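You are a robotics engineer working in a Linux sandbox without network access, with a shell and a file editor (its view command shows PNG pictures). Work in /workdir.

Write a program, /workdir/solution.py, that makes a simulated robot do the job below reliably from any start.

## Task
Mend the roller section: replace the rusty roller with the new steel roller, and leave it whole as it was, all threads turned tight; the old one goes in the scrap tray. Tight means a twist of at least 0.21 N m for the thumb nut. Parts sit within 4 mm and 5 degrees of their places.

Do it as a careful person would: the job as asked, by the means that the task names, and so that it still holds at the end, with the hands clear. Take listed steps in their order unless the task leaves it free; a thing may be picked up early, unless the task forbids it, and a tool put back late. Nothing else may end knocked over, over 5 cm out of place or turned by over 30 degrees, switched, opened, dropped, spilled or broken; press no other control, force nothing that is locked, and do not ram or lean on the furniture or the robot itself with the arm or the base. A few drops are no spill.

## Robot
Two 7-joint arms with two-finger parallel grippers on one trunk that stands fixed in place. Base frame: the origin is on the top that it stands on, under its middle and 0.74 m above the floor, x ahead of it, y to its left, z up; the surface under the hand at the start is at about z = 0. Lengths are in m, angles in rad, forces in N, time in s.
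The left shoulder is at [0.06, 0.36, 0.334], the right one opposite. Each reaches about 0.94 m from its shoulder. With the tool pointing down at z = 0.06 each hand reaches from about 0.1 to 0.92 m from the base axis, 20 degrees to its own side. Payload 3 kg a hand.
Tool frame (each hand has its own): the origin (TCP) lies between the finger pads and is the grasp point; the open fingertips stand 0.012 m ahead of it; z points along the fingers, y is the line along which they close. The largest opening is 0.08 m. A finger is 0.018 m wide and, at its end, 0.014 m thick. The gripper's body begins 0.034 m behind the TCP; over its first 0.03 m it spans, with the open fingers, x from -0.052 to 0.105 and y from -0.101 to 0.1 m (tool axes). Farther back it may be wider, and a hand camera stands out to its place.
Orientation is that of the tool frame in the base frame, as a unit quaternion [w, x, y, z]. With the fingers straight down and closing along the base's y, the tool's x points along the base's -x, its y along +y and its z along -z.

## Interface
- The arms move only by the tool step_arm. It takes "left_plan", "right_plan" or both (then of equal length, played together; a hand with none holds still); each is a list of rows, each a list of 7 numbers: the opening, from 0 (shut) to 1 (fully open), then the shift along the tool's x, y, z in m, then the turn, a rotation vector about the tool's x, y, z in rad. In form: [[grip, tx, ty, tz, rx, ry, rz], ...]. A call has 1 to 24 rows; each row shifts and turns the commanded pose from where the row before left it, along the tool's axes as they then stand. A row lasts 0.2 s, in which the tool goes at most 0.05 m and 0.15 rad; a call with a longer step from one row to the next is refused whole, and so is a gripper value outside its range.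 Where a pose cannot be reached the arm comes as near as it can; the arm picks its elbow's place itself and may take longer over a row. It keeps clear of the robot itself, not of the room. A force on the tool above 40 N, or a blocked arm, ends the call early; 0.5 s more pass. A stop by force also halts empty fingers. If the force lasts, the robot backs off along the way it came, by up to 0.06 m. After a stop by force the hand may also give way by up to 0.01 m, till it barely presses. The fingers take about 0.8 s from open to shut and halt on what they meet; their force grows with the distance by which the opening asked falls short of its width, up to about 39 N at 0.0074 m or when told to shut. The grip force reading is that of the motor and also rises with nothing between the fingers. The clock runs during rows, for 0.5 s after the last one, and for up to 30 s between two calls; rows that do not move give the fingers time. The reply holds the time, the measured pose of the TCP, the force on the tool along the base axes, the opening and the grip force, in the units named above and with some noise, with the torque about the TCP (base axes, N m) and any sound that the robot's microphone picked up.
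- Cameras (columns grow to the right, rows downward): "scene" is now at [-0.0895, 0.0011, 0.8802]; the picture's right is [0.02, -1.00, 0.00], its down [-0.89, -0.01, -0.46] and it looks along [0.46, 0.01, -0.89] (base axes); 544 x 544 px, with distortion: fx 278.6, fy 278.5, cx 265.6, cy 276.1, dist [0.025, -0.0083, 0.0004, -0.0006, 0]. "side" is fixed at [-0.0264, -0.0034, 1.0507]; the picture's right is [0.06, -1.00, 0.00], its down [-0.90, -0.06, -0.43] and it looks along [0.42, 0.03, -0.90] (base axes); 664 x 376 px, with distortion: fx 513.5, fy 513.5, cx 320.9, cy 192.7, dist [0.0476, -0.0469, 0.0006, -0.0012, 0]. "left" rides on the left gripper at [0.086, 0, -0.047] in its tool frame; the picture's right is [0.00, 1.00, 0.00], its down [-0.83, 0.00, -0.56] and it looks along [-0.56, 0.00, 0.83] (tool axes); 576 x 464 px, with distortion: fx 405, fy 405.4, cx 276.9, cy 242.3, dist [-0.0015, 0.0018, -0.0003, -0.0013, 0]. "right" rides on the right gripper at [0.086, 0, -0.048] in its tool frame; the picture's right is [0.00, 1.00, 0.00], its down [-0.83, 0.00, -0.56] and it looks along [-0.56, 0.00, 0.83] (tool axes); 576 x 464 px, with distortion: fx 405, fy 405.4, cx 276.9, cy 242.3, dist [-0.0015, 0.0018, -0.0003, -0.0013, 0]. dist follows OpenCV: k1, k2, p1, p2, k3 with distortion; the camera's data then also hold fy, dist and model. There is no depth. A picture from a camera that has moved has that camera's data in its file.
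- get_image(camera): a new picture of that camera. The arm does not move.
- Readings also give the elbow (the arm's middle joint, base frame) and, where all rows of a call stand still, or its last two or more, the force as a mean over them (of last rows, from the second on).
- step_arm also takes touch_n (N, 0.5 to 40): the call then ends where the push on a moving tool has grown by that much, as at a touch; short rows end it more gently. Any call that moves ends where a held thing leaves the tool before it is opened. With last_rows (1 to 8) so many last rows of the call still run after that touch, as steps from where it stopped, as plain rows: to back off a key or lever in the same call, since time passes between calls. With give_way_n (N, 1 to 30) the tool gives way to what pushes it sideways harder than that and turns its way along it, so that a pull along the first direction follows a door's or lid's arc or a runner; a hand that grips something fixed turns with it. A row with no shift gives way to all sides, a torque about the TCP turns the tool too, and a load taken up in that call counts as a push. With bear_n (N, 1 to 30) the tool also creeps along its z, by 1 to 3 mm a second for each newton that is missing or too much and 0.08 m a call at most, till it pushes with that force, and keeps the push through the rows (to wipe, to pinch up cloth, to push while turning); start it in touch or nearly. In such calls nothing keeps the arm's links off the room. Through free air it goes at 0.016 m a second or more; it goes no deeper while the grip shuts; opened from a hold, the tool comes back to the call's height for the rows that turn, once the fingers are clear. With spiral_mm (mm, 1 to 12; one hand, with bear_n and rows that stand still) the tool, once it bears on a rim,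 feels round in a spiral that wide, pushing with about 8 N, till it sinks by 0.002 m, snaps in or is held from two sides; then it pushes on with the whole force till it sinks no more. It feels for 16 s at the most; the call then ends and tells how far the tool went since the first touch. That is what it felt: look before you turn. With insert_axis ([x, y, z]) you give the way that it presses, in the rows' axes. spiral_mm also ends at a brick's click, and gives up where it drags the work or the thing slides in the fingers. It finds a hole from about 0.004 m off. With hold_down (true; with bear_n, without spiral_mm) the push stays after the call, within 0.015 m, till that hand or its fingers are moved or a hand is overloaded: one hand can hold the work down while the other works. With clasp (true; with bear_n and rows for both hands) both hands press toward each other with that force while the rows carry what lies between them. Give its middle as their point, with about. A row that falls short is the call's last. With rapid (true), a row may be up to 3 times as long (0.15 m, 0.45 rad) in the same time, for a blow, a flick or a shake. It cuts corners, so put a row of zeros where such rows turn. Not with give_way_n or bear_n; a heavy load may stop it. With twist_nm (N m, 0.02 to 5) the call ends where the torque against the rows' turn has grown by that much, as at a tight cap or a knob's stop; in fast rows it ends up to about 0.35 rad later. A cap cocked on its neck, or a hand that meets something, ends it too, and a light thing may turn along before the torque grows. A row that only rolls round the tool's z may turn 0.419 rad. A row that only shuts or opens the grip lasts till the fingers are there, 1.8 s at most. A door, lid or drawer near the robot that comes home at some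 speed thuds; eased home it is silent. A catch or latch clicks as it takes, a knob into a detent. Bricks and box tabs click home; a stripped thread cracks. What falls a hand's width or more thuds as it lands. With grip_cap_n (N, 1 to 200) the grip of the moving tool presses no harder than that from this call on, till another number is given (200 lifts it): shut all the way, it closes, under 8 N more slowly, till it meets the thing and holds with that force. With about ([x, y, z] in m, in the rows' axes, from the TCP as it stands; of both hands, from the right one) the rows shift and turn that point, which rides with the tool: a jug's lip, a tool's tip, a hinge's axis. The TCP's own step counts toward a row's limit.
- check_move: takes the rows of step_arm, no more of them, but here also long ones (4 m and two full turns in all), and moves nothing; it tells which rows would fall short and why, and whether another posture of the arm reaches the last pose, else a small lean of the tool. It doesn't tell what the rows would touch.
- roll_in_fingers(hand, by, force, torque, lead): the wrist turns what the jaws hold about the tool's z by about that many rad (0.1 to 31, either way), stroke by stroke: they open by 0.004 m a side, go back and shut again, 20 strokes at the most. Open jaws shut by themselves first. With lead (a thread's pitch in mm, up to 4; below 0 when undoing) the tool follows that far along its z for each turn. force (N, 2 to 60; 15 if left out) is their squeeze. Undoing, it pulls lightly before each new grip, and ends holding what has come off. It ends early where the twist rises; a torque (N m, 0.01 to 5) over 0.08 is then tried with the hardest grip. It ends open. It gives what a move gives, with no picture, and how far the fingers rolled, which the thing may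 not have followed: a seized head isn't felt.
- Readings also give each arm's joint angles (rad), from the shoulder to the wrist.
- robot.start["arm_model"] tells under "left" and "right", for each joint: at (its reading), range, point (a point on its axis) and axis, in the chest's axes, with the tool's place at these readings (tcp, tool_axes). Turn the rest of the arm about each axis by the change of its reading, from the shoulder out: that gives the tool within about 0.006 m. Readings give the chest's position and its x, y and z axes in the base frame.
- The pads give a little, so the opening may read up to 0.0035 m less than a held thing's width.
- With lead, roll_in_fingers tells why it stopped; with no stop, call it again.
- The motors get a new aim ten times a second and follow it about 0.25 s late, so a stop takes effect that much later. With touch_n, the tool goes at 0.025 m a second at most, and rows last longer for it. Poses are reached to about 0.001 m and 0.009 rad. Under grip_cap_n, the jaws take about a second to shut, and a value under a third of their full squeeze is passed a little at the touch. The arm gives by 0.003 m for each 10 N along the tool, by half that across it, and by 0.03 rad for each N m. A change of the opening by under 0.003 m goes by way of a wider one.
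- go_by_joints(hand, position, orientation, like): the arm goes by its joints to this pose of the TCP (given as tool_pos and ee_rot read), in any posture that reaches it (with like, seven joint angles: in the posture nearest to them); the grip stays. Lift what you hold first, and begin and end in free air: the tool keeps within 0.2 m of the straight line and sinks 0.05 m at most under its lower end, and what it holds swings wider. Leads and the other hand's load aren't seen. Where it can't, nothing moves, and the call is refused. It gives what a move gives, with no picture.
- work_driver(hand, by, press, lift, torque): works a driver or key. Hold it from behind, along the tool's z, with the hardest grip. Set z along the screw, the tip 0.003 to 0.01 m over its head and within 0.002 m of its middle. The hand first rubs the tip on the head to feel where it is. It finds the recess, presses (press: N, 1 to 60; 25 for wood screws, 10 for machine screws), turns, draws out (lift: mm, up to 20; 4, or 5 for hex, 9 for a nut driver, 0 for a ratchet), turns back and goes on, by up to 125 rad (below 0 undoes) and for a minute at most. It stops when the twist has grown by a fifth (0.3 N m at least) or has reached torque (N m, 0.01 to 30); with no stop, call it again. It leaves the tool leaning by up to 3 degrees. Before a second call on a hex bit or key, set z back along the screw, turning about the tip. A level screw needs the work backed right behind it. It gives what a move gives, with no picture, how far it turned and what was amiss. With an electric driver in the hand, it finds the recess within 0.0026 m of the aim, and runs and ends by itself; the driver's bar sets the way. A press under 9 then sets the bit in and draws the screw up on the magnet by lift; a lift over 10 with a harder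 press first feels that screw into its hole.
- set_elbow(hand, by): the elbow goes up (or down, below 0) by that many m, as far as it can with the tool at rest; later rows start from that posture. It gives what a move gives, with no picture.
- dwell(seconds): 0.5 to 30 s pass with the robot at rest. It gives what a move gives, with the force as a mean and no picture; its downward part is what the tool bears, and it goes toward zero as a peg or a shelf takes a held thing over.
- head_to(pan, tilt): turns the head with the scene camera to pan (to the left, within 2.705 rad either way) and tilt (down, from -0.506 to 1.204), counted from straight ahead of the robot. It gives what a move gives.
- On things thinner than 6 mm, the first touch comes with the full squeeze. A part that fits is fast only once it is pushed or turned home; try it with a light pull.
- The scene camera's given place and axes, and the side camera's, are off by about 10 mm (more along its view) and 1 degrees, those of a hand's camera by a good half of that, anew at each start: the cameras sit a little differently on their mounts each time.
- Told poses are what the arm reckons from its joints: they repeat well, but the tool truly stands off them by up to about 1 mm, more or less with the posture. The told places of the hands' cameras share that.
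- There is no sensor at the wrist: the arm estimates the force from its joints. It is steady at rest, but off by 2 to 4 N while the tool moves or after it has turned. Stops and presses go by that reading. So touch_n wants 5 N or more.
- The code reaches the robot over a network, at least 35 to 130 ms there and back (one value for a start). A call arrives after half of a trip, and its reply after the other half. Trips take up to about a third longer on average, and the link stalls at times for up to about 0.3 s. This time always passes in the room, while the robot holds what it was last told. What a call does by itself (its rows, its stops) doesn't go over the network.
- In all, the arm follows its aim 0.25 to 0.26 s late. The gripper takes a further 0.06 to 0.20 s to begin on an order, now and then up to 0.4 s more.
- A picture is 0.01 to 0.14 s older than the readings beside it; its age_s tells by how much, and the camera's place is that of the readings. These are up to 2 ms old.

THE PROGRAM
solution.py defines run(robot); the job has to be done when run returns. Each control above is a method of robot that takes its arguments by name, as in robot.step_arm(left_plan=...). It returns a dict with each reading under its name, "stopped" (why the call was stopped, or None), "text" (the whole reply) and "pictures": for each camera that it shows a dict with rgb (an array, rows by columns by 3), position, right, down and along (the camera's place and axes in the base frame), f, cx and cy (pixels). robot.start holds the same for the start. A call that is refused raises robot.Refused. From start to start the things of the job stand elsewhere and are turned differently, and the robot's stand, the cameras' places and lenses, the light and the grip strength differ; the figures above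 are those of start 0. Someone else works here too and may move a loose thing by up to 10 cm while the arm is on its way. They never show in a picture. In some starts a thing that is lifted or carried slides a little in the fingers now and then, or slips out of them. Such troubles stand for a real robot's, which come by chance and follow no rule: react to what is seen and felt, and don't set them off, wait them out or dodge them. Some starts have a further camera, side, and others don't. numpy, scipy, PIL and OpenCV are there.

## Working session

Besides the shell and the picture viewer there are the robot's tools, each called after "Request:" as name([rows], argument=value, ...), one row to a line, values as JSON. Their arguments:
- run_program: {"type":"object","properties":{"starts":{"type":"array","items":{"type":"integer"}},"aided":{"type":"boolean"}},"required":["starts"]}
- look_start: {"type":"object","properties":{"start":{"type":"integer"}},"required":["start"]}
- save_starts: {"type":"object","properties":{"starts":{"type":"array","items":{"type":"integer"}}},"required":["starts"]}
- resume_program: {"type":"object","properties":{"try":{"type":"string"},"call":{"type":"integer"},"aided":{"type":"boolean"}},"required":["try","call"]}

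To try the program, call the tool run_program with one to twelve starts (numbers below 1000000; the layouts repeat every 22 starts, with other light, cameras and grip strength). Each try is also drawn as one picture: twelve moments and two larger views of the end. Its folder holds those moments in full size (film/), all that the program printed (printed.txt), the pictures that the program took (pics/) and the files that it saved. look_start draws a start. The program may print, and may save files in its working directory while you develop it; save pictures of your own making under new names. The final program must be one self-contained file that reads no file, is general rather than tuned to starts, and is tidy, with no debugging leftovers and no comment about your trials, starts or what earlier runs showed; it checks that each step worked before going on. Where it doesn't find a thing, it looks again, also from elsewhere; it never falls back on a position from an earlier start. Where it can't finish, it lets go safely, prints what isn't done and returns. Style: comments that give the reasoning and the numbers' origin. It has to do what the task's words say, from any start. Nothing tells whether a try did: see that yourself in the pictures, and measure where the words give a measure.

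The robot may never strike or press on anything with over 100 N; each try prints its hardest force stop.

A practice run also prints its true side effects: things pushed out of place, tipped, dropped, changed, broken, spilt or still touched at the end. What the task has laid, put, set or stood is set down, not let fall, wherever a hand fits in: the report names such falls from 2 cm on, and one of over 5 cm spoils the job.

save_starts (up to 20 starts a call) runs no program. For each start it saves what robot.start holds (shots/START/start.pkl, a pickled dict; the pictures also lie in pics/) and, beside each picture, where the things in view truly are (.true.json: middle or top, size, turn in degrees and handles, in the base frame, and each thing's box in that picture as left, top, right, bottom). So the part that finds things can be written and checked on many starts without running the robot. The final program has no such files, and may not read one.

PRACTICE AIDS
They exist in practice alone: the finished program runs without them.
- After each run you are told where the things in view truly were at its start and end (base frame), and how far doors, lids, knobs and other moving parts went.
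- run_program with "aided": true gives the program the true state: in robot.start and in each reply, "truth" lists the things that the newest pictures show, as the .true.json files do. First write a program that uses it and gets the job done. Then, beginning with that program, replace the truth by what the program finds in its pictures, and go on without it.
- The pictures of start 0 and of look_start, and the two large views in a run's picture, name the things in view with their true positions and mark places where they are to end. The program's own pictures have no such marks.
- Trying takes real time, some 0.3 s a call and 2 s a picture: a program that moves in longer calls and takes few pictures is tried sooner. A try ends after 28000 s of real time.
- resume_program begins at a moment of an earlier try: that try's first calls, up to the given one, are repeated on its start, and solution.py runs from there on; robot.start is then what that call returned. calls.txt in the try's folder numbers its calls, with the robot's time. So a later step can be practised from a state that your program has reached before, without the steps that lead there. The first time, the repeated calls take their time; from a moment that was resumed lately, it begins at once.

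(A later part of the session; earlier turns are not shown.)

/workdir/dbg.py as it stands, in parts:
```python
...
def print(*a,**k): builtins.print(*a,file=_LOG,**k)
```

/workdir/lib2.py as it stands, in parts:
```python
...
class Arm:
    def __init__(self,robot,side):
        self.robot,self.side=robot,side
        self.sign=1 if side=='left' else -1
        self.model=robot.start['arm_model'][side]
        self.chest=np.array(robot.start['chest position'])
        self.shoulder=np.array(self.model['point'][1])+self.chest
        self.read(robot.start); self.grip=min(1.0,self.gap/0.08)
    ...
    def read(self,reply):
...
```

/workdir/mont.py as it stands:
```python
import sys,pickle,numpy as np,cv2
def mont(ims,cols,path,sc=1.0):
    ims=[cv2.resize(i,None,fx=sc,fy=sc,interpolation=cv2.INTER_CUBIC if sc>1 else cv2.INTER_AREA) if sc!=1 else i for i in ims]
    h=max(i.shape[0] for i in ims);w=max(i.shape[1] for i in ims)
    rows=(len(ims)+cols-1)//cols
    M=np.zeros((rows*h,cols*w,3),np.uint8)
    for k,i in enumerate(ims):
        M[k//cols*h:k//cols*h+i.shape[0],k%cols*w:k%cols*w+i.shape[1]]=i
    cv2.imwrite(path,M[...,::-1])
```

View /workdir/v/a.png

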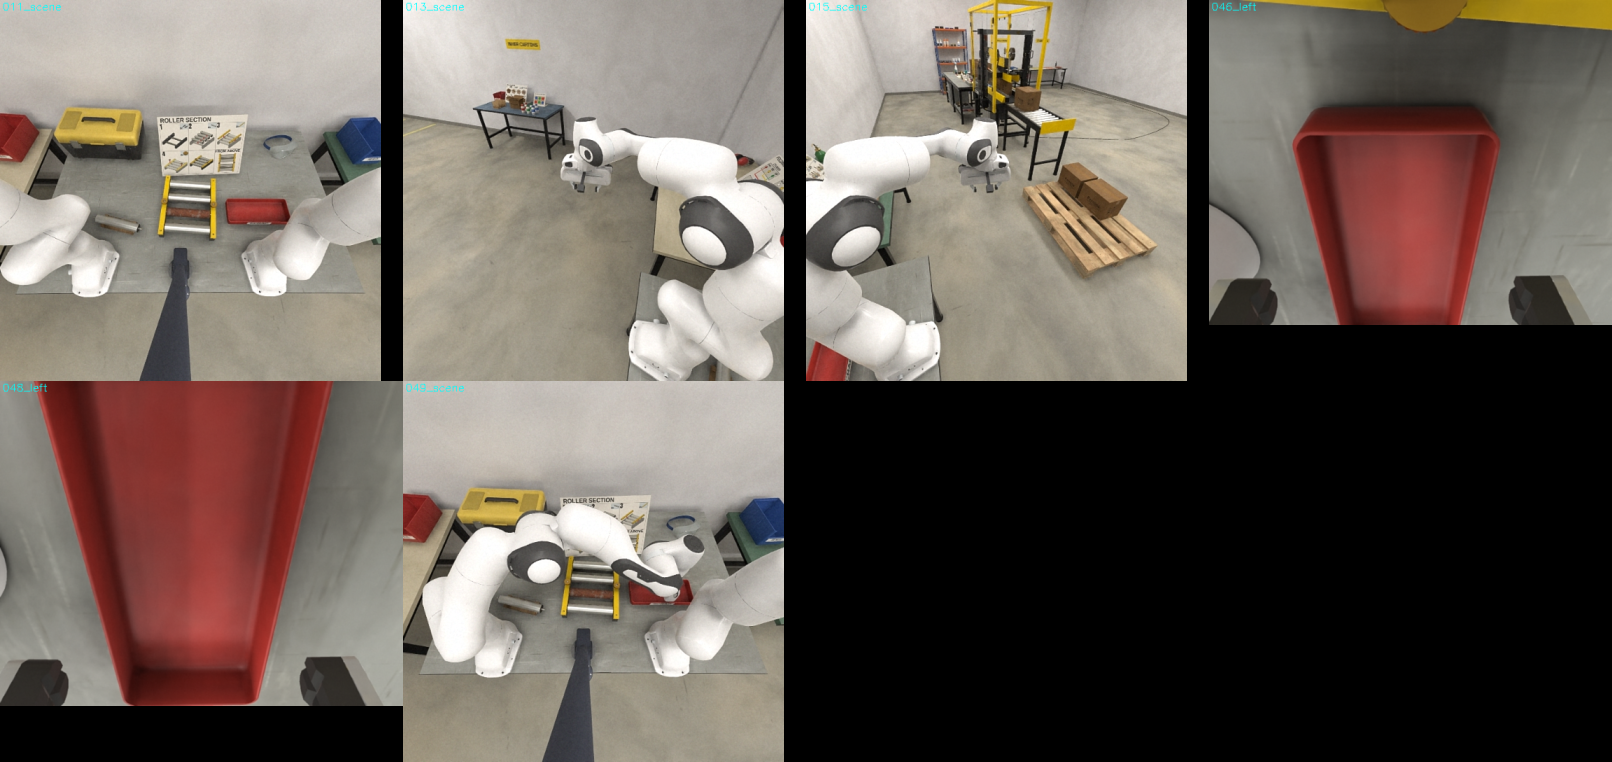

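```bash
mkdir -p /workdir/src; cd /workdir; cat > src/a_geom.py <<'E'
import itertools

import cv2
import numpy as np
from scipy.spatial import ConvexHull
from scipy.spatial.transform import Rotation

UP = np.array([0.0, 0.0, 1.0])
FLAT = np.array([1.0, 1.0, 0.0])


def turn(vector):
    return Rotation.from_rotvec(vector).as_matrix()


def about_z(angle):
    return turn(UP * angle)


def wrap(angle, period=2 * np.pi):
    return (angle + period / 2) % period - period / 2


def heading(yaw):
    return np.array([np.cos(yaw), np.sin(yaw), 0.0])


def rotation(pose):
    """A pose is [x, y, z, roll, pitch, yaw]; a long thing lies along its own x."""
    return Rotation.from_euler('xyz', pose[3:]).as_matrix()


def pose_of(place, axes):
    return np.r_[place, Rotation.from_matrix(axes).as_euler('xyz')]


def point(pose, local):
    return pose[:3] + np.asarray(local, float) @ rotation(pose).T

E
cat > src/b_model.py <<'E'

class Part:
    """A convex piece of a thing. Its outline is looked for in one colour channel.

    sign is +1 where the inside is higher in that channel, -1 where lower, 0 if either.
    A part with no channel only hides others; one that is not solid hides nothing.
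    """

    def __init__(self, corners, channel=None, sign=0, solid=True):
        self.corners, self.channel, self.sign = corners, channel, sign
        self.planes = np.unique(ConvexHull(corners).equations.round(7), axis=0) if solid else None


def box(middle, size):
    # Corners every 15 mm or so, for a long box may reach behind a hand camera.
    along = np.linspace(-0.5, 0.5, 2 + int(size[0] / 0.015))
    return np.array(list(itertools.product(along, (-0.5, 0.5), (-0.5, 0.5)))) * size + middle


def rings(middle, axis, profile):
    """Corners of a round piece; profile lists (place along the axis, radius)."""
    angle = np.linspace(0, 2 * np.pi, 40, endpoint=False)
    ring = np.c_[np.zeros(40), np.cos(angle), np.sin(angle)]
    return np.roll(np.vstack([ring * r + [s, 0, 0] for s, r in profile]), axis, axis=1) + middle


def keeper_parts(x=0.0, y=0.0, z=0.0):
    parts = [Part(box([x, y, z], KEEPER), 'yellow', 1)]
    for u, radius in ((-PIN_U, PIN_HOLE), (0, STUD_HOLE), (PIN_U, PIN_HOLE)):
        for face in (-1, 1):
            parts.append(Part(rings([x + u, y, z], 2, [(face * KEEPER[2] / 2, radius)]), 'yellow', -1, False))
    return parts


def nut_parts(x=0.0, y=0.0, z=0.0):
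    r, h, c = NUT_RADIUS, NUT_HEIGHT / 2, NUT_CHAMFER
    body = Part(rings([x, y, z], 2, [(-h, r - c), (c - h, r), (h - c, r), (h, r - c)]), 'yellow', 0)
    return [body] + [Part(rings([x, y, z], 2, [(face * (h - 0.0002), BORE)]), 'light', -1, False) for face in (-1, 1)]


def roller_parts(middle=(0, 0, 0), axis=0, rusty=False):
    body = [(s, ROLLER_RADIUS) for s in np.linspace(-BODY, BODY, 9)]
    parts = [Part(rings(middle, axis, body), 'red' if rusty else 'light', int(rusty))]
    for end in (-1, 1):
        parts.append(Part(rings(middle, axis, [(end * CAP_AT, CAP_RADIUS)]), 'light', -1, False))
        stub = [(end * CAP_AT, STUB_RADIUS), (end * (STUB_END - 0.0008), STUB_RADIUS), (end * STUB_END, STUB_RADIUS - 0.0008)]
        parts.append(Part(rings(middle, axis, stub), 'light', 0))
    return parts


KEEPER = np.array([0.300, 0.022, 0.014])
PIN_U, PIN_HOLE, STUD_HOLE = 0.137, 0.0035, 0.0045
NUT_RADIUS, NUT_HEIGHT, NUT_CHAMFER, BORE = 0.015, 0.015, 0.001, 0.0042
ROLLER_RADIUS, BODY, CAP_AT, CAP_RADIUS, STUB_RADIUS, STUB_END = 0.020, 0.099, 0.100, 0.019, 0.004, 0.118
RAIL_V, RAIL_TOP, AXLE_Z = 0.114, 0.050, 0.045
SLOTS = (-0.1125, -0.0375, 0.0375, 0.1125)
E
cat > src/c_vision.py <<'E'

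class View:
    """One picture and the camera that took it."""

    def __init__(self, picture, mount, hidden_by=()):
        u, _, v = np.linalg.svd(np.array([picture['right'], picture['down'], picture['along']]).T)
        self.told_axes, self.told_eye = u @ v, np.array(picture['position'], float)
        self.focal = np.array([picture['f'], picture.get('fy', picture['f'])])
        self.centre = np.array([picture['cx'], picture['cy']])
        self.dist = picture.get('dist', np.zeros(5))
        self.size = np.array(picture['rgb'].shape[1::-1])
        self.hidden_by = list(hidden_by)
        self.set_mount(mount)
        rgb = self.rgb = picture['rgb'].astype(np.float32)
        red, green, blue = cv2.split(cv2.GaussianBlur(rgb, (0, 0), 0.8))
        self.channels = {'light': (red + green + blue) / 3,
                         'yellow': (red + green) / 2 - blue,
                         'red': red - green}

    def set_mount(self, mount):
        """mount: the camera's true shift and turn from its told place, in its own axes."""
        self.eye = self.told_eye + self.told_axes @ mount[:3]
        self.axes = self.told_axes @ turn(mount[3:])

    def project(self, points):
        """Pixels of the points, and which of them lie in front of the lens within 60 degrees."""
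        local = (points - self.eye) @ self.axes
        x, y = (local[:, :2] / np.maximum(local[:, 2:], 1e-4)).T
        r2 = np.minimum(x * x + y * y, 3.0)
        k1, k2, p1, p2, k3 = self.dist
        radial = 1 + r2 * (k1 + r2 * (k2 + r2 * k3))
        bent = np.c_[x * radial + 2 * p1 * x * y + p2 * (r2 + 2 * x * x),
                     y * radial + 2 * p2 * x * y + p1 * (r2 + 2 * y * y)]
        return bent * self.focal + self.centre, (r2 < 3.0) & (local[:, 2] > 0.005)

    def inside(self, pixels, border=3):
        return ((pixels > border) & (pixels < self.size - 1 - border)).all(axis=1)

    def sample(self, image, pixels):
        pixels = pixels.astype(np.float32)
        return cv2.remap(image, pixels[..., 0], pixels[..., 1], cv2.INTER_LINEAR, borderMode=cv2.BORDER_REPLICATE)


def hidden(eye, points, parts, pose):
    """Which points have a solid part between them and the eye."""
    axes = rotation(pose)
    eye, rays = (eye - pose[:3]) @ axes, (points - eye) @ axes
    found = np.zeros(len(points), bool)
    for part in parts:
        if part.planes is not None:
            # Shrunk by 0.4 mm, so that a part does not hide its own outline.
            gap = part.planes[:, :3] @ eye + part.planes[:, 3] + 0.0004
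            slope = rays @ part.planes[:, :3].T
            cut = -gap / np.where(slope == 0, 1e-12, slope)
            enter = np.where(slope < 0, cut, 0).max(axis=1)
            found |= enter < np.minimum(np.where(slope >= 0, cut, 1).min(axis=1), 1)
    return found


def outline(view, parts, pose, spacing=5.0, whole=False):
    """Points on the parts' visible outlines: place, pixel, outward normal in the picture, part."""
    axes, rows = rotation(pose), []
    for index, part in enumerate(parts):
        if part.channel is None:
            continue
        corners = part.corners @ axes.T + pose[:3]
        pixels, ahead = view.project(corners)
        if ahead.sum() < 3:
            continue
        corners, pixels = corners[ahead], pixels[ahead]
        hull = cv2.convexHull(pixels.astype(np.float32), clockwise=False, returnPoints=False)[:, 0]
        after = np.roll(hull, -1)
        side = pixels[after] - pixels[hull]
        length = np.hypot(*side.T) + 1e-9
        ends = np.cumsum(length)
        count = max(int(ends[-1] / spacing), 8)
        at = (np.arange(count) + 0.5) * ends[-1] / count
        k = np.searchsorted(ends, at)
        share = ((at - ends[k]) / length[k] + 1)[:, None]
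        # Evenly spaced in the picture means evenly spaced in inverse depth.
        near, far = (1 / ((corners[i[k]] - view.eye) @ view.axes[:, 2:]) for i in (hull, after))
        share = share * far / (share * far + (1 - share) * near)
        places = corners[hull[k]] + share * (corners[after[k]] - corners[hull[k]])
        rows.append(np.c_[places, side[k, 1] / length[k], -side[k, 0] / length[k], np.full(count, index)])
    rows = np.vstack(rows) if rows else np.zeros((0, 6))
    pixels = view.project(rows[:, :3])[0]
    if not whole:
        keep = view.inside(pixels)
        rows, pixels = rows[keep], pixels[keep]
    keep = ~hidden(view.eye, rows[:, :3], parts, pose)
    for others, their_pose in () if whole else view.hidden_by:
        keep &= ~hidden(view.eye, rows[:, :3], others, their_pose)
    return rows[keep, :3], pixels[keep], rows[keep, 3:5], rows[keep, 5].astype(int)


def edge_offsets(view, parts, pixels, normals, which, reach):
    """How far out along each normal the nearest sharp step lies, in pixels (nan: none)."""
    steps = np.arange(-reach - 4, reach + 4.01, 0.5)
    offsets = np.full(len(pixels), np.nan)
    tangents = normals[:, ::-1] * [1, -1]
    for index in np.unique(which):
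        part, rows = parts[index], which == index
        line = pixels[rows, None] + steps[:, None] * normals[rows, None]
        profile = sum(view.sample(view.channels[part.channel], line + k * tangents[rows, None]) for k in (-1.5, 0, 1.5)) / 3
        fall = (profile[:, :-4] - profile[:, 4:]) / 2
        # Shading and highlights on steel change smoothly: take off the slope 2.5 px to either side.
        sharp = fall[:, 5:-5] - (fall[:, :-10] + fall[:, 10:]) / 2
        fall, at = fall[:, 5:-5], steps[7:-7]
        sign = part.sign or np.sign(fall)
        strength = np.minimum(sign * fall, 2 * sign * sharp)
        score = np.sqrt(np.maximum(strength, 0)) * np.exp(-0.5 * (at / reach) ** 2)
        peak = (strength[:, 1:-1] >= strength[:, :-2]) & (strength[:, 1:-1] > strength[:, 2:])
        best = np.argmax(score[:, 1:-1] * peak, axis=1) + 1
        n = np.arange(len(best))
        a, b, c = (strength[n, best + k] for k in (-1, 0, 1))
        fine = 0.25 * (a - c) / np.minimum(a - 2 * b + c, -1e-6)
        offsets[rows] = np.where(peak[n, best - 1] & (b > 1.5), at[best] + fine, np.nan)
    return offsets


def fit(views, parts, pose, slack, mount=None, mount_slack=None, reaches=(12, 8, 5, 3, 2, 2), trace=None):
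    """Move the pose (and the camera's mount, if given) till the outlines lie on the pictures' edges.

    slack: how far each number may be expected to stray from its first value.
    Returns the pose, the mount and the share of outline points that lie within 1.5 px of an edge.
    """
    first = np.r_[pose, np.zeros(6) if mount is None else mount]
    stiffness = 1 / np.r_[slack, np.zeros(6) if mount is None else mount_slack].clip(1e-7) ** 2
    state, share = first.copy(), 0.0
    for reach in reaches:
        pose, slopes, misses = state[:6], [], []
        hinges = np.c_[rotation(pose)[:, 0], heading(pose[5] + np.pi / 2), UP]
        for view in views:
            if mount is not None:
                view.set_mount(state[6:])
            places, pixels, normals, which = outline(view, parts, pose)
            misses.append(edge_offsets(view, parts, pixels, normals, which, reach))
            local = (places - view.eye) @ view.axes
            pull = normals * view.focal / local[:, 2:]
            pull = np.c_[pull, -(pull * local[:, :2]).sum(axis=1) / local[:, 2]]
            world = pull @ view.axes.T
            slopes.append(np.c_[world, np.cross(places - pose[:3], world) @ hinges, -pull, -np.cross(local, pull)])
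            if trace is not None and reach == reaches[-1]:
                trace.append((view, places, pixels, normals, which, misses[-1]))
        slope, miss = np.vstack(slopes), np.concatenate(misses)
        total, found = len(miss), np.isfinite(miss)
        if found.sum() < 8:
            return first[:6], first[6:], 0.0
        slope, miss, step = slope[found], miss[found], np.zeros(12)
        for width in reach * np.array([1, 0.6, 0.4, 0.3, 0.3]):
            # Neighbouring points err together, so each counts as if good to 2 px only.
            weight = 0.25 / (1 + ((miss - slope @ step) / width) ** 2) ** 2
            step = np.linalg.solve((slope.T * weight) @ slope + np.diag(stiffness),
                                   slope.T @ (weight * miss) + stiffness * (first - state))
        state += step
        share = (abs(miss - slope @ step) < 1.5).sum() / total
    return state[:6], state[6:], share
E
cat > vt.py <<'E'
import pickle,numpy as np,cv2,time
from mont import mont
for f in ('a_geom','b_model','c_vision'): exec(open(f'/workdir/src/{f}.py').read())
np.set_printoptions(precision=4,suppress=True,linewidth=200)
def draw(tr,sc=1):
    view,places,pixels,normals,which,miss=tr
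    im=cv2.resize(view.rgb.astype(np.uint8),None,fx=sc,fy=sc,interpolation=cv2.INTER_CUBIC)
    for p,m in zip(pixels,miss):
        c=(0,255,0) if abs(m)<0.7 else (0,120,255) if abs(m)<1.5 else (255,0,0) if np.isfinite(m) else (255,0,255)
        cv2.circle(im,tuple(np.round(((p+0.5)*sc-0.5)*16).astype(int)),16,c,-1,cv2.LINE_AA,4)
    return im
def fingers(d):
    g=d['gap']/2
    return ([Part(box([0,s*(g+0.015),-0.011],[0.026,0.032,0.05])) for s in (-1,1)],pose_of(d['pos'],d['R']))
def tpose(t,dyaw=0,z=None):
    p=np.r_[t['centre'],0,0,np.radians(t['yaw']+dyaw)]
    if z is not None:p[2]=z
    return p
E
cat > t1.py <<'E'
from vt import *
import sys
parts=[]
for s in (-1,1): parts+=keeper_parts(0,s*RAIL_V,0.057)+nut_parts(0,s*RAIL_V,0.0715)
n0=len(parts)
for u in SLOTS: parts+=[Part(roller_parts((u,0,AXLE_Z),1)[0].corners)]
for s in (1,4,5,13,19,21):
    D=pickle.load(open(f'runs/010_start{s}/data.pkl','rb'))
    fr=[t for t in D[0]['truth'] if t['name']=='roller section frame'][0]
    V=[View(d['pic'],np.zeros(6),[fingers(d)]) for d in D if d['tag']=='cal']
    p0=tpose(fr,90,0); t0=time.time(); tr=[]
    p,m,sh=fit(V,parts,p0,[.01,.01,.001,.002,.002,.03],np.zeros(6),[.006]*3+[.012]*3,reaches=(30,20,12,8,5,3,2.5,2),trace=tr)
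    print(s,p-p0,m,'%.2f'%sh,'%.1fs'%(time.time()-t0))
    for t in tr:
        pp,_,ss=fit([t[0]],parts,p,[.002,.002,.002,.004,.004,.01],reaches=(4,3,2,2)); print('     ',(pp-p)*1000,'%.2f'%ss)
    if s==int(sys.argv[1]): mont([draw(t) for t in tr],3,'v/a.png')
E
python3 t1.py 13
```

```text
1 [ 0.0001 -0.0002  0.      0.0004  0.0008  0.0008] [ 0.0023 -0.0027  0.0019 -0.0111  0.0108  0.0047] 0.87 0.5s
      [ 0.1194  0.0035 -0.1434  0.0011  0.6689  1.2417] 0.86
      [-0.3707 -0.6136 -0.864   0.5932 -0.3162  1.5288] 0.87
      [ 0.4936  0.0659 -0.3875  0.1032  0.2256  1.0097] 0.86
      [-1.1577  0.1392 -1.0728  0.1595 -0.211   1.6237] 0.74
      [ 0.0439 -0.0364  0.0328  1.3471  1.275   0.3874] 0.91
      [ 0.9496 -0.1232 -0.5183  0.2554 -0.2439  0.5779] 0.86
4 [-0.0005 -0.0004 -0.     -0.0009  0.0006 -0.0054] [ 0.0013  0.0062  0.0009  0.0027 -0.0002  0.0006] 0.85 0.4s
      [-0.0994 -0.0581 -0.1543 -0.1034  0.2392 -1.3032] 0.85
      [-0.1342  0.5397 -0.7502 -0.2739  0.5235 -1.2993] 0.89
      [ 0.3826 -0.0544 -0.2618 -0.0618  1.3104 -1.8862] 0.86
      [-0.7622 -0.2897 -0.6064  0.2342  0.2141 -1.9312] 0.70
      [-0.3473  0.0746  0.3945  0.3425  1.1704 -0.6048] 0.90
      [ 0.6867  0.1267 -0.4814 -0.2241 -0.1176 -1.7426] 0.83
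5 [ 0.0013 -0.0001 -0.0002 -0.0004 -0.      0.0098] [-0.0007 -0.0023 -0.0099 -0.002  -0.0058  0.0054] 0.85 0.4s
      [-0.0907 -0.065  -0.1024 -0.0172  0.1538 -1.0317] 0.87
      [ 0.065   0.4516 -0.5888 -0.3342  0.55   -0.552 ] 0.92
      [ 0.9642 -0.0657 -0.3262 -0.2094  0.6797 -1.0352] 0.87
      [-0.9107  0.3028 -0.9014 -0.0057  0.251  -1.8682] 0.76
      [-0.1403  0.0556  0.0256 -0.6309 -0.0125 -1.1224] 0.92
      [ 0.9953 -0.3401 -0.3868 -0.1943 -0.0822 -1.8175] 0.84
13 [-0.0009 -0.0002  0.0001 -0.0007  0.0004  0.0028] [-0.0008  0.005   0.0062  0.0067 -0.0066  0.0114] 0.83 0.5s
      [-0.0773  0.0127 -0.1415  0.4165  0.5667 -0.0552] 0.86
      [-0.5965  0.8547 -1.3079 -0.7241  0.6354 -0.1968] 0.91
      [ 0.5718 -0.04   -0.2259 -0.0683  0.1725 -0.1739] 0.86
      [-1.1727  0.0827 -0.6681 -0.0308 -0.1608 -1.0857] 0.70
      [ 0.033   0.0276  0.2467  0.6223 -0.0259  1.8222] 0.89
      [ 0.4133  0.0494 -0.2679 -0.1151  0.0238 -0.7483] 0.84
19 [-0.0008 -0.0008  0.0002 -0.0008  0.0005 -0.0127] [ 0.004  -0.0012  0.0098  0.0011 -0.0042  0.0154] 0.80 0.6s
      [ 0.3971  0.2218 -0.393  -0.0071  1.9797  0.3648] 0.85
      [-1.0598  0.4353 -1.4607 -0.8457  0.5079 -2.0215] 0.89
      [-0.2866 -0.027   0.0605  0.1021  0.1511 -0.5026] 0.83
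      [-1.4989  0.0162 -0.4206  0.0659 -0.3082 -1.8792] 0.67
      [-0.1128 -0.2129  0.3855 -0.8391  2.85   -0.0019] 0.89
      [-0.2189 -0.0529 -0.0429  0.0829  0.6487 -4.8628] 0.87
21 [ 0.      0.0006  0.0002 -0.0001  0.0004 -0.0017] [-0.0049 -0.0015  0.0099  0.0096 -0.0035 -0.0061] 0.81 0.4s
      [ 0.122   0.0246 -0.1729 -0.127   0.254   2.5013] 0.84
      [-0.7472 -1.11   -1.4744  0.9909  0.1228  1.6949] 0.90
      [-0.3079  0.0651 -0.1702  0.0023 -0.088   2.211 ] 0.81
      [-1.4378 -0.0088 -0.2708  0.0601 -1.7353  2.8684] 0.64
      [-0.1474 -0.0142  0.1135  0.5673  0.9835  1.2998] 0.91
      [ 0.622   0.0243 -0.212   0.0644 -0.3603  2.609 ] 0.83
```

View /workdir/v/a.png

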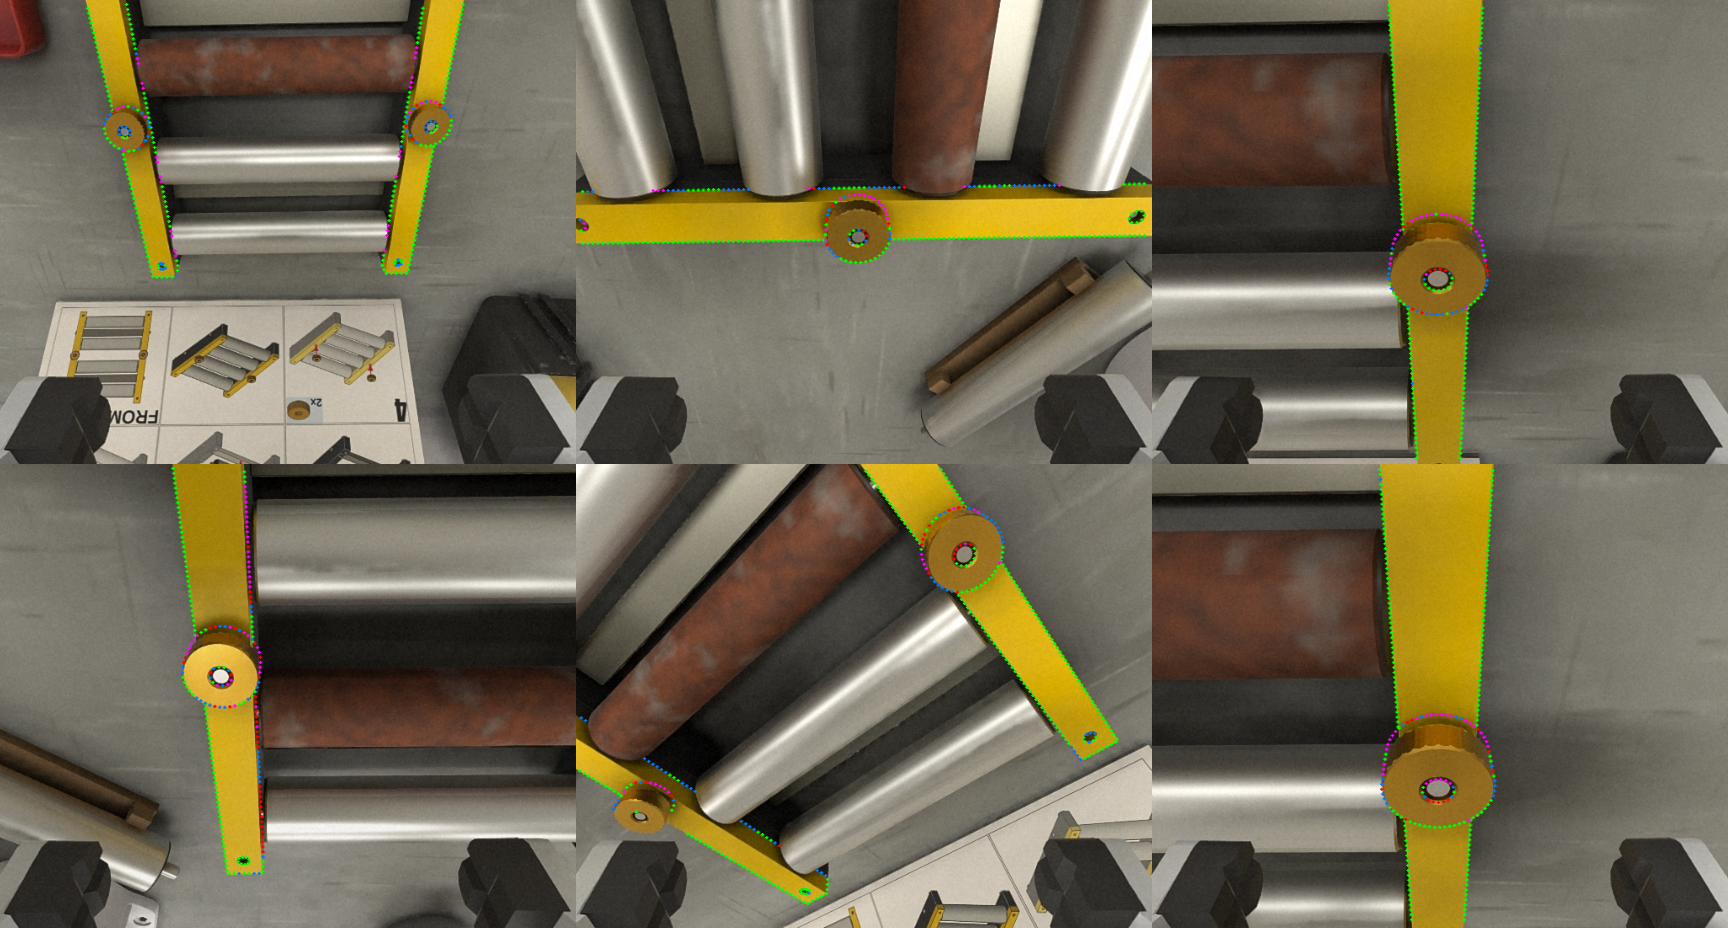

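```bash
cd /workdir; python3 - <<'E'
from vt import *
D=pickle.load(open('runs/010_start5/data.pkl','rb'))
ims=[]
def crop(i,x,y,r,sc): return cv2.resize(np.ascontiguousarray(i[max(y-r,0):y+r,max(x-r,0):x+r]),None,fx=sc,fy=sc,interpolation=cv2.INTER_CUBIC)
ims.append(crop(D[6]['pic']['rgb'],285,330,75,4))
ims.append(crop(D[5]['pic']['rgb'],82,355,50,6))
ims.append(crop(D[10]['pic']['rgb'],100,75,75,4))
i=cv2.imread('runs/006_start0/pics/071_right.png')[...,::-1]; ims.append(crop(i,262,389,75,4))
ims.append(crop(D[2]['pic']['rgb'],500,220,75,4))
i=cv2.imread('runs/006_start0/pics/106_right.png')[...,::-1]; ims.append(crop(i,200,190,150,2))
mont(ims,3,'v/a.png')
E
```

```text
(no output)
```

View /workdir/v/a.png

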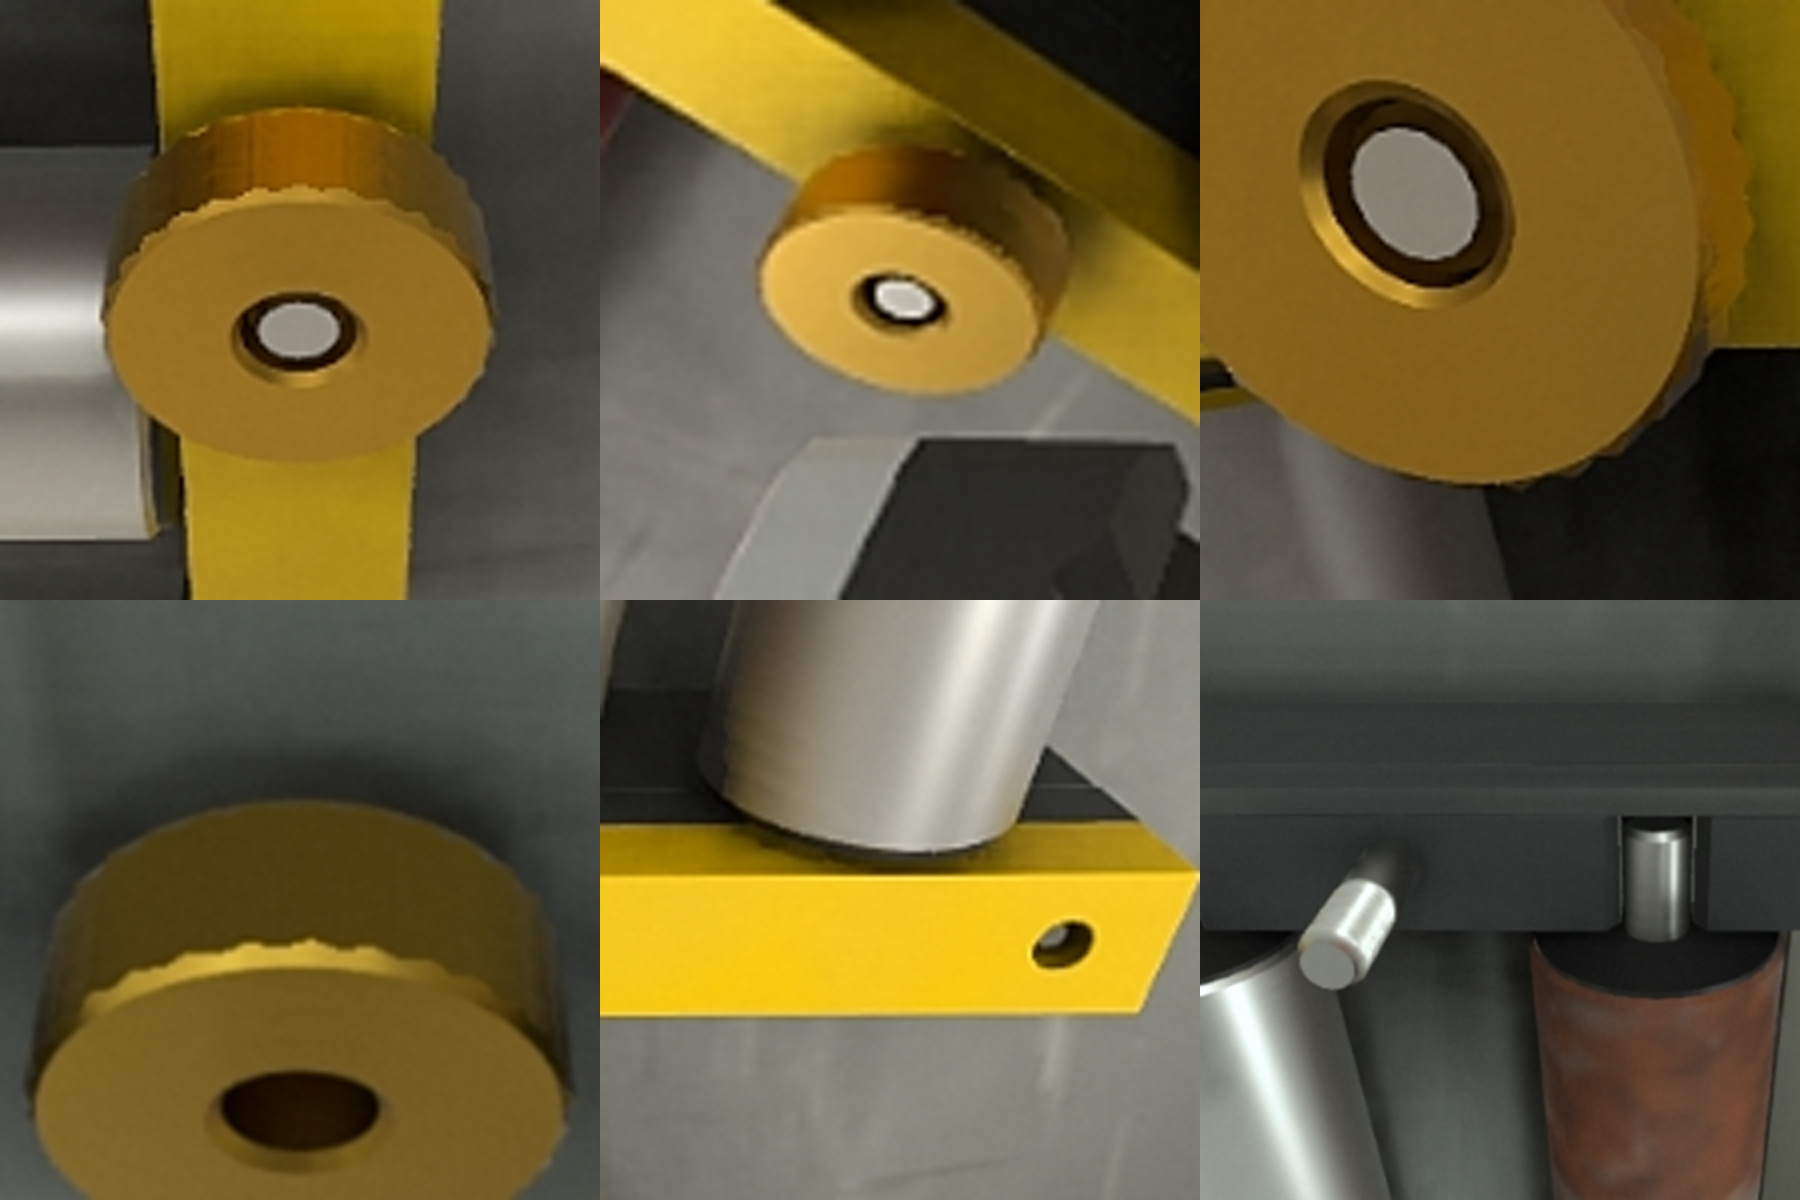

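```bash
cd /workdir; cat > t2.py <<'E'
from vt import *
P=dict(kw=22,ktop=64,kbot=50,bev=0.2,pinu=137,pinh=3.5,nr=14.8,ntop=79,nbot=64.5,cr=0.8,ca=1.2,bore=4.2,bz=0.8,sr=3.2,sz=78,body=100.5,kl=300)
def mk(P):
    d={k:v/1000 for k,v in P.items()}; parts=[]
    for s in (-1,1):
        y=s*RAIL_V; h=d['ktop']-d['kbot']; zc=(d['ktop']+d['kbot'])/2; b=2*d['bev']
        parts.append(Part(np.vstack([box([0,y,zc],[d['kl'],d['kw'],h-b]),box([0,y,zc],[d['kl']-b,d['kw']-b,h])]),'yellow',1))
        for u in (-1,1): parts.append(Part(rings([u*d['pinu'],y,0],2,[(d['ktop'],d['pinh'])]),'yellow',-1,False))
        parts.append(Part(rings([0,y,0],2,[(d['nbot'],d['nr']-d['cr']),(d['nbot']+d['ca'],d['nr']),(d['ntop']-d['ca'],d['nr']),(d['ntop'],d['nr']-d['cr'])]),'yellow',0))
        parts[-1].planes=None if 0 else Part(rings([0,y,0],2,[(d['nbot'],d['nr']),(0.0765,d['nr'])])).planes
        parts.append(Part(rings([0,y,0],2,[(d['ntop']-d['bz'],d['bore'])]),'light',-1,False))
        parts.append(Part(rings([0,y,0],2,[(d['sz'],d['sr'])]),'light',1,False))
    for u in SLOTS: parts.append(Part(rings([u,0,AXLE_Z],1,[(-0.1025,0.0205),(0.1025,0.0205)])))
    return parts
S=[]
parts=mk(P)
for s in (1,4,5,13,19,21):
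    D=pickle.load(open(f'runs/010_start{s}/data.pkl','rb'))
    fr=[t for t in D[0]['truth'] if t['name']=='roller section frame'][0]
    V=[View(d['pic'],np.zeros(6),[fingers(d)]) for d in D if d['tag']=='cal']
    p,m,sh=fit(V,parts,tpose(fr,90,0),[.01,.01,.001,.002,.002,.03],np.zeros(6),[.006]*3+[.012]*3,reaches=(30,20,12,8,5,3,2.5,2))
    S.append([V,p,m,[p]*6])
from scipy.optimize import least_squares
keys=[k for k in P if k not in ('body','kl','ktop')]
def sdist(view,part,pose,pts):
    px,ah=view.project(point(pose,part.corners)); px=px[ah]
    H=px[cv2.convexHull(px.astype(np.float32),returnPoints=False)[:,0]]
    e=np.roll(H,-1,0)-H; n=np.c_[e[:,1],-e[:,0]]/(np.hypot(*e.T)[:,None]+1e-12)
    return (pts@n.T-(H*n).sum(1)).max(1)
for it in range(5):
    parts=mk(P); pert=[mk({**P,k:P[k]+0.05}) for k in keys]
    A=np.eye(len(keys))*1.0; B=np.zeros(len(keys)); cost=[];shs=[]
    for V,p,m,ps in S:
        for i,v in enumerate(V):
            tr=[]; ps[i],_,sh=fit([v],parts,p,[.002,.002,.001,.002,.002,.004],reaches=(4,3,3.5),trace=tr); shs.append(sh)
            _,places,pix,nor,which,miss=tr[0]; ok=np.isfinite(miss); pts=(pix+nor*miss[:,None])[ok]; which=which[ok]
            def res(pp,pose):
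                r=np.zeros(len(pts))
                for j in np.unique(which): r[which==j]=sdist(v,pp[j],pose,pts[which==j])
                return r
            r0=res(parts,ps[i]); Jd=np.array([(res(q,ps[i])-r0)/0.05 for q in pert]).T
            Jp=np.array([(res(parts,ps[i]+np.eye(6)[k]*1e-4)-r0)/1e-4 for k in range(6)]).T
            w=1/(1+(r0/1.0)**2)**2
            N=(Jp.T*w)@Jp+np.diag(1/np.array([.0007,.0007,.0004,.002,.002,.003])**2); C=(Jd.T*w)@Jp
            A+=(Jd.T*w)@Jd-C@np.linalg.solve(N,C.T); B+=-(Jd.T*w)@r0+C@np.linalg.solve(N,(Jp.T*w)@r0)
    d=np.linalg.solve(A,B)
    for k,x in zip(keys,d): P[k]+=x
    P['bev']=max(P['bev'],0.05);P['cr']=max(P['cr'],0.1);P['ca']=max(P['ca'],0.1)
    print('%.3f'%np.mean(shs),{k:round(float(v),2) for k,v in P.items()})
    parts=mk(P)
    for e in S: e[1],e[2],_=fit(e[0],parts,e[1],[.01,.01,.001,.002,.002,.03],e[2],[.006]*3+[.012]*3,reaches=(4,3,2.5,2))
for V,p,m,ps in S:
    print(p,m)
    for v in V:
        pp,_,ss=fit([v],parts,p,[.002,.002,.002,.004,.004,.01],reaches=(4,3,2,2)); print('     ',np.round((pp-p)*1000,1),'%.2f'%ss)
E
time python3 t2.py
```

```text
0.898 {'kw': 21.85, 'ktop': 64.0, 'kbot': 50.19, 'bev': 0.19, 'pinu': 136.34, 'pinh': 3.46, 'nr': 14.67, 'ntop': 79.2, 'nbot': 64.97, 'cr': 0.54, 'ca': 0.9, 'bore': 4.44, 'bz': 1.18, 'sr': 3.03, 'sz': 77.98, 'body': 100.5, 'kl': 300.0}
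0.909 {'kw': 21.78, 'ktop': 64.0, 'kbot': 50.12, 'bev': 0.21, 'pinu': 136.03, 'pinh': 3.44, 'nr': 14.58, 'ntop': 79.15, 'nbot': 65.14, 'cr': 0.41, 'ca': 0.68, 'bore': 4.47, 'bz': 1.13, 'sr': 3.02, 'sz': 78.0, 'body': 100.5, 'kl': 300.0}
0.910 {'kw': 21.75, 'ktop': 64.0, 'kbot': 49.98, 'bev': 0.26, 'pinu': 135.89, 'pinh': 3.44, 'nr': 14.52, 'ntop': 79.08, 'nbot': 65.23, 'cr': 0.32, 'ca': 0.52, 'bore': 4.48, 'bz': 1.08, 'sr': 3.01, 'sz': 77.99, 'body': 100.5, 'kl': 300.0}
0.912 {'kw': 21.74, 'ktop': 64.0, 'kbot': 49.85, 'bev': 0.33, 'pinu': 135.8, 'pinh': 3.43, 'nr': 14.49, 'ntop': 78.99, 'nbot': 65.3, 'cr': 0.25, 'ca': 0.42, 'bore': 4.49, 'bz': 1.04, 'sr': 3.0, 'sz': 77.96, 'body': 100.5, 'kl': 300.0}
0.913 {'kw': 21.73, 'ktop': 64.0, 'kbot': 49.74, 'bev': 0.38, 'pinu': 135.74, 'pinh': 3.43, 'nr': 14.46, 'ntop': 78.89, 'nbot': 65.4, 'cr': 0.17, 'ca': 0.29, 'bore': 4.49, 'bz': 0.97, 'sr': 3.0, 'sz': 77.92, 'body': 100.5, 'kl': 300.0}
[ 0.2831 -0.0363 -0.0004 -0.0022  0.0021 -0.0714] [ 0.0026 -0.0026  0.0027 -0.0091  0.009   0.0068]
      [-0.1  0.  -0.1  0.2  0.4  0. ] 0.94
      [-0.   0.1  0.2  0.1 -0.1 -0. ] 0.92
      [-0.4  0.1  0.4 -0.1  0.5  0.1] 0.94
      [-0.8 -0.2 -1.4 -0.5  0.4 -0.2] 0.93
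      [ 0.1 -0.   0.   0.1 -0.1 -0.5] 0.95
      [-0.4 -0.   0.1 -0.   0.2 -0.3] 0.93
[0.2754 0.1296 0.0002 0.0013 0.0019 0.1515] [0.0011 0.0065 0.0013 0.0044 0.0004 0.001 ]
      [-0.  -0.  -0.2 -0.3  0.2  0.3] 0.92
      [ 0.2  0.   0.2  0.2 -0.4 -0.1] 0.92
      [-0.5 -0.2  0.5  0.1  1.5 -0.4] 0.94
      [-0.1  0.  -0.6  0.1 -0.4 -0. ] 0.86
      [-0.2  0.1  0.3  0.8  1.   0.5] 0.94
      [-0.4 -0.   0.1 -0.   0.4 -0.1] 0.90
[ 0.3862  0.057  -0.0002  0.001   0.     -0.2019] [-0.0005 -0.0024 -0.0094 -0.0015 -0.0067  0.0074]
      [ 0.1 -0.1 -0.1 -0.  -0.  -0.2] 0.92
      [-0.   0.  -0.   0.2  0.  -0. ] 0.93
      [-0.4  0.3  0.5  0.1  1.1  0.1] 0.96
      [-0.2  0.1 -0.3  0.3  0.  -0.8] 0.87
      [-0.2  0.1  0.1  0.7 -0.3  0. ] 0.96
      [-0.8  0.   0.4  0.2  0.5 -0.7] 0.89
[0.3611 0.0699 0.0001 0.0006 0.0007 0.0412] [-0.0011  0.0049  0.0068  0.0071 -0.0047  0.0085]
      [ 0.   0.  -0.3  0.1  0.6  0.1] 0.92
      [-0.2  0.1 -0.3  0.1  0.7  0.5] 0.92
      [-0.3 -0.1  0.5  0.2  0.3  0.3] 0.92
      [-0.2  0.1 -0.2  0.2 -0.3 -0.7] 0.84
      [ 0.1 -0.   0.2  1.2 -0.1  2.1] 0.94
      [-0.8  0.   0.3  0.   0.4 -0.3] 0.91
[ 0.2297  0.0631  0.0002 -0.0036  0.0015  0.0862] [ 0.0031 -0.002   0.0106 -0.0014  0.0023  0.005 ]
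      [ 0.4  0.5 -0.7  0.6  0.3  1.5] 0.92
      [-0.4 -0.3 -0.1  0.3  0.1  0.5] 0.91
      [-0.7 -0.   0.8  0.3  0.2  1.1] 0.91
      [ 0.   0.1  0.3  0.4 -0.6 -0.9] 0.81
      [ 0.2 -0.2  0.1  1.1  1.2  1.6] 0.95
      [-1.2 -0.1  0.6  0.3  0.3 -3.1] 0.93
[ 0.3944 -0.0265  0.0001 -0.0013 -0.0001 -0.0267] [-0.0042 -0.0022  0.0106  0.0079 -0.0078  0.0003]
      [ 0.2 -0.  -0.4  0.  -0.3  0.2] 0.92
      [-0.2 -0.2 -0.3  0.1 -0.2  0.2] 0.91
      [-0.3  0.   0.5  0.   0.1  0.1] 0.90
      [ 0.1  0.   0.2  0.2 -1.4  1.5] 0.80
      [ 0.1  0.  -0.   0.4 -0.4 -0.8] 0.95
      [-0.5  0.   0.2  0.   0.   0.4] 0.90
real	0m11.141s
user	0m10.906s
sys	0m0.387s
```

```bash
cd /workdir; cat > src/b_model.py <<'E'

# The parts' sizes in m, from fitting these outlines to close pictures of them.
KEEPER = np.array([0.300, 0.0219, 0.014])
PIN_U, PIN_HOLE, STUD_HOLE = 0.136, 0.00345, 0.0047
NUT_RADIUS, NUT_HEIGHT, BORE = 0.0146, 0.014, 0.00445
ROLLER_RADIUS, BODY, CAP_AT, CAP_RADIUS, STUB_RADIUS, STUB_END = 0.020, 0.0995, 0.1005, 0.019, 0.004, 0.118
RAIL_V, RAIL_TOP, AXLE_Z, KEEPER_Z, NUT_Z, STUD_TOP = 0.114, 0.050, 0.045, 0.057, 0.0721, 0.078
SLOTS = (-0.1125, -0.0375, 0.0375, 0.1125)


class Part:
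    """A convex piece of a thing. Its outline is looked for in one colour channel.

    sign is +1 where the inside is higher in that channel, -1 where lower, 0 if either.
    A part with no channel only hides others; one that is not solid hides nothing.
    """

    def __init__(self, corners, channel=None, sign=0, solid=True):
        self.corners, self.channel, self.sign = corners, channel, sign
        self.planes = np.unique(ConvexHull(corners).equations.round(7), axis=0) if solid else None


def box(middle, size):
    # Corners every 15 mm or so, for a long box may reach behind a hand camera.
    along = np.linspace(-0.5, 0.5, 2 + int(size[0] / 0.015))
    return np.array(list(itertools.product(along, (-0.5, 0.5), (-0.5, 0.5)))) * size + middle


def rings(middle, axis, profile):
    """Corners of a round piece; profile lists (place along the axis, radius)."""
    angle = np.linspace(0, 2 * np.pi, 40, endpoint=False)
    ring = np.c_[np.zeros(40), np.cos(angle), np.sin(angle)]
    return np.roll(np.vstack([ring * r + [s, 0, 0] for s, r in profile]), axis, axis=1) + middle


def disc(middle, axis, at, radius, channel, sign):
    return Part(rings(middle, axis, [(at, radius)]), channel, sign, solid=False)


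def keeper_parts(middle=np.zeros(3)):
    holes = ((-PIN_U, PIN_HOLE), (0, STUD_HOLE), (PIN_U, PIN_HOLE))
    return [Part(box(middle, KEEPER), 'yellow', 1)] + [
        disc(middle + [u, 0, 0], 2, face * KEEPER[2] / 2, radius, 'yellow', -1)
        for u, radius in holes for face in (-1, 1)]


def nut_parts(middle=np.zeros(3)):
    r, h = NUT_RADIUS, NUT_HEIGHT / 2
    body = Part(rings(middle, 2, [(-h, r - 0.0004), (0.0007 - h, r), (h - 0.0007, r), (h, r - 0.0004)]), 'yellow')
    # The bore begins 1.1 mm down, under a countersink, and must not be hidden by the body.
    body.planes = Part(rings(middle, 2, [(0.0011 - h, r), (h - 0.0011, r)])).planes
    return [body] + [disc(middle, 2, face * (h - 0.0011), BORE, 'light', -1) for face in (-1, 1)]


def roller_parts(middle=np.zeros(3), axis=0, rusty=False):
    body = [(s, ROLLER_RADIUS) for s in np.linspace(-BODY, BODY, 9)]
    parts = [Part(rings(middle, axis, body), 'red' if rusty else 'light', int(rusty))]
    stub = np.array([(CAP_AT, STUB_RADIUS), (STUB_END - 0.0008, STUB_RADIUS), (STUB_END, STUB_RADIUS - 0.0008)])
    for end in (-1, 1):
        parts += [disc(middle, axis, end * CAP_AT, CAP_RADIUS, 'light', -1),
                  Part(rings(middle, axis, stub * [end, 1]), 'light')]
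    return parts


def frame_parts(keepers=(-1, 1), nuts=(-1, 1), rollers=SLOTS):
    parts = []
    for rail in (-1, 1):
        stud = np.array([0, rail * RAIL_V, 0])
        if rail in keepers:
            parts += keeper_parts(stud + KEEPER_Z * UP)
        if rail in nuts:
            parts += nut_parts(stud + NUT_Z * UP) + [disc(stud, 2, STUD_TOP, 0.003, 'light', 1)]
    for u in rollers:
        parts.append(Part(rings([u, 0, AXLE_Z], 1, [(-0.1025, 0.0205), (0.1025, 0.0205)])))
    return parts
E
cat >> vt.py <<'E'
def calib(D):
    fr=[t for t in D[0]['truth'] if t['name']=='roller section frame'][0]
    V=[View(d['pic'],np.zeros(6),[fingers(d)]) for d in D if d['tag']=='cal']
    return fit(V,frame_parts(),tpose(fr,90,0),[.01,.01,.001,.002,.002,.03],np.zeros(6),[.006]*3+[.012]*3,reaches=(30,20,12,8,5,3,2.5,2))
E
cat > t3.py <<'E'
from vt import *
ims=[]
for s in (5,21):
    D=pickle.load(open(f'runs/010_start{s}/data.pkl','rb'))
    p,m,sh=calib(D); print(s,m,sh)
    for d in D:
        if d['tag'] in('roller far','roller near','held','held over') and d['cam']!='scene':
            T=[t for t in d['truth'] if t['name']=='steel roller' and abs(t['centre'][2]-0.045)>0.004][0]
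            v=View(d['pic'],m,[fingers(d)]); tr=[]; p0=tpose(T)
            pp,_,ss=fit([v],roller_parts(),p0,[.005,.005,.005,0,.03,.03],reaches=(20,12,8,5,3,2.5,2),trace=tr)
            print(d['tag'],(pp-p0)*1000,ss); ims.append(draw(tr[0]))
mont(ims,4,'v/a.png',0.85)
E
python3 t3.py
```

```text
5 [-0.0005 -0.0025 -0.0096 -0.0024 -0.0065  0.0067] 0.9179251477347341
roller far [  1.6722  -0.6698   0.5232  -0.     -12.0838   4.7624] 0.7388059701492538
roller near [ 0.99   -0.4667  0.1639 -0.     -5.6693  5.2386] 0.7511111111111111
held [  1.6296  -0.9565  -1.3314  -0.     -34.219    2.8525] 0.631578947368421
held over [ -0.1975  -0.1577  -1.7189  -0.     -28.2809   1.1297] 0.5833333333333334
21 [-0.0046 -0.002   0.0101  0.0078 -0.0053 -0.0032] 0.8965740142210731
roller far [ 15.5024  -4.2729  -7.5752   0.     -18.8349 -11.3656] 0.9071428571428571
roller near [  6.8161  -2.2463   2.0264  -0.      11.4158 -16.1941] 0.2890625
held [  1.7824   0.6775  -1.6874   0.     -24.9783 -30.7151] 0.040632054176072234
held over [ -0.0367   1.409    0.4802  -0.       4.1825 -11.3138] 0.18306636155606407
```

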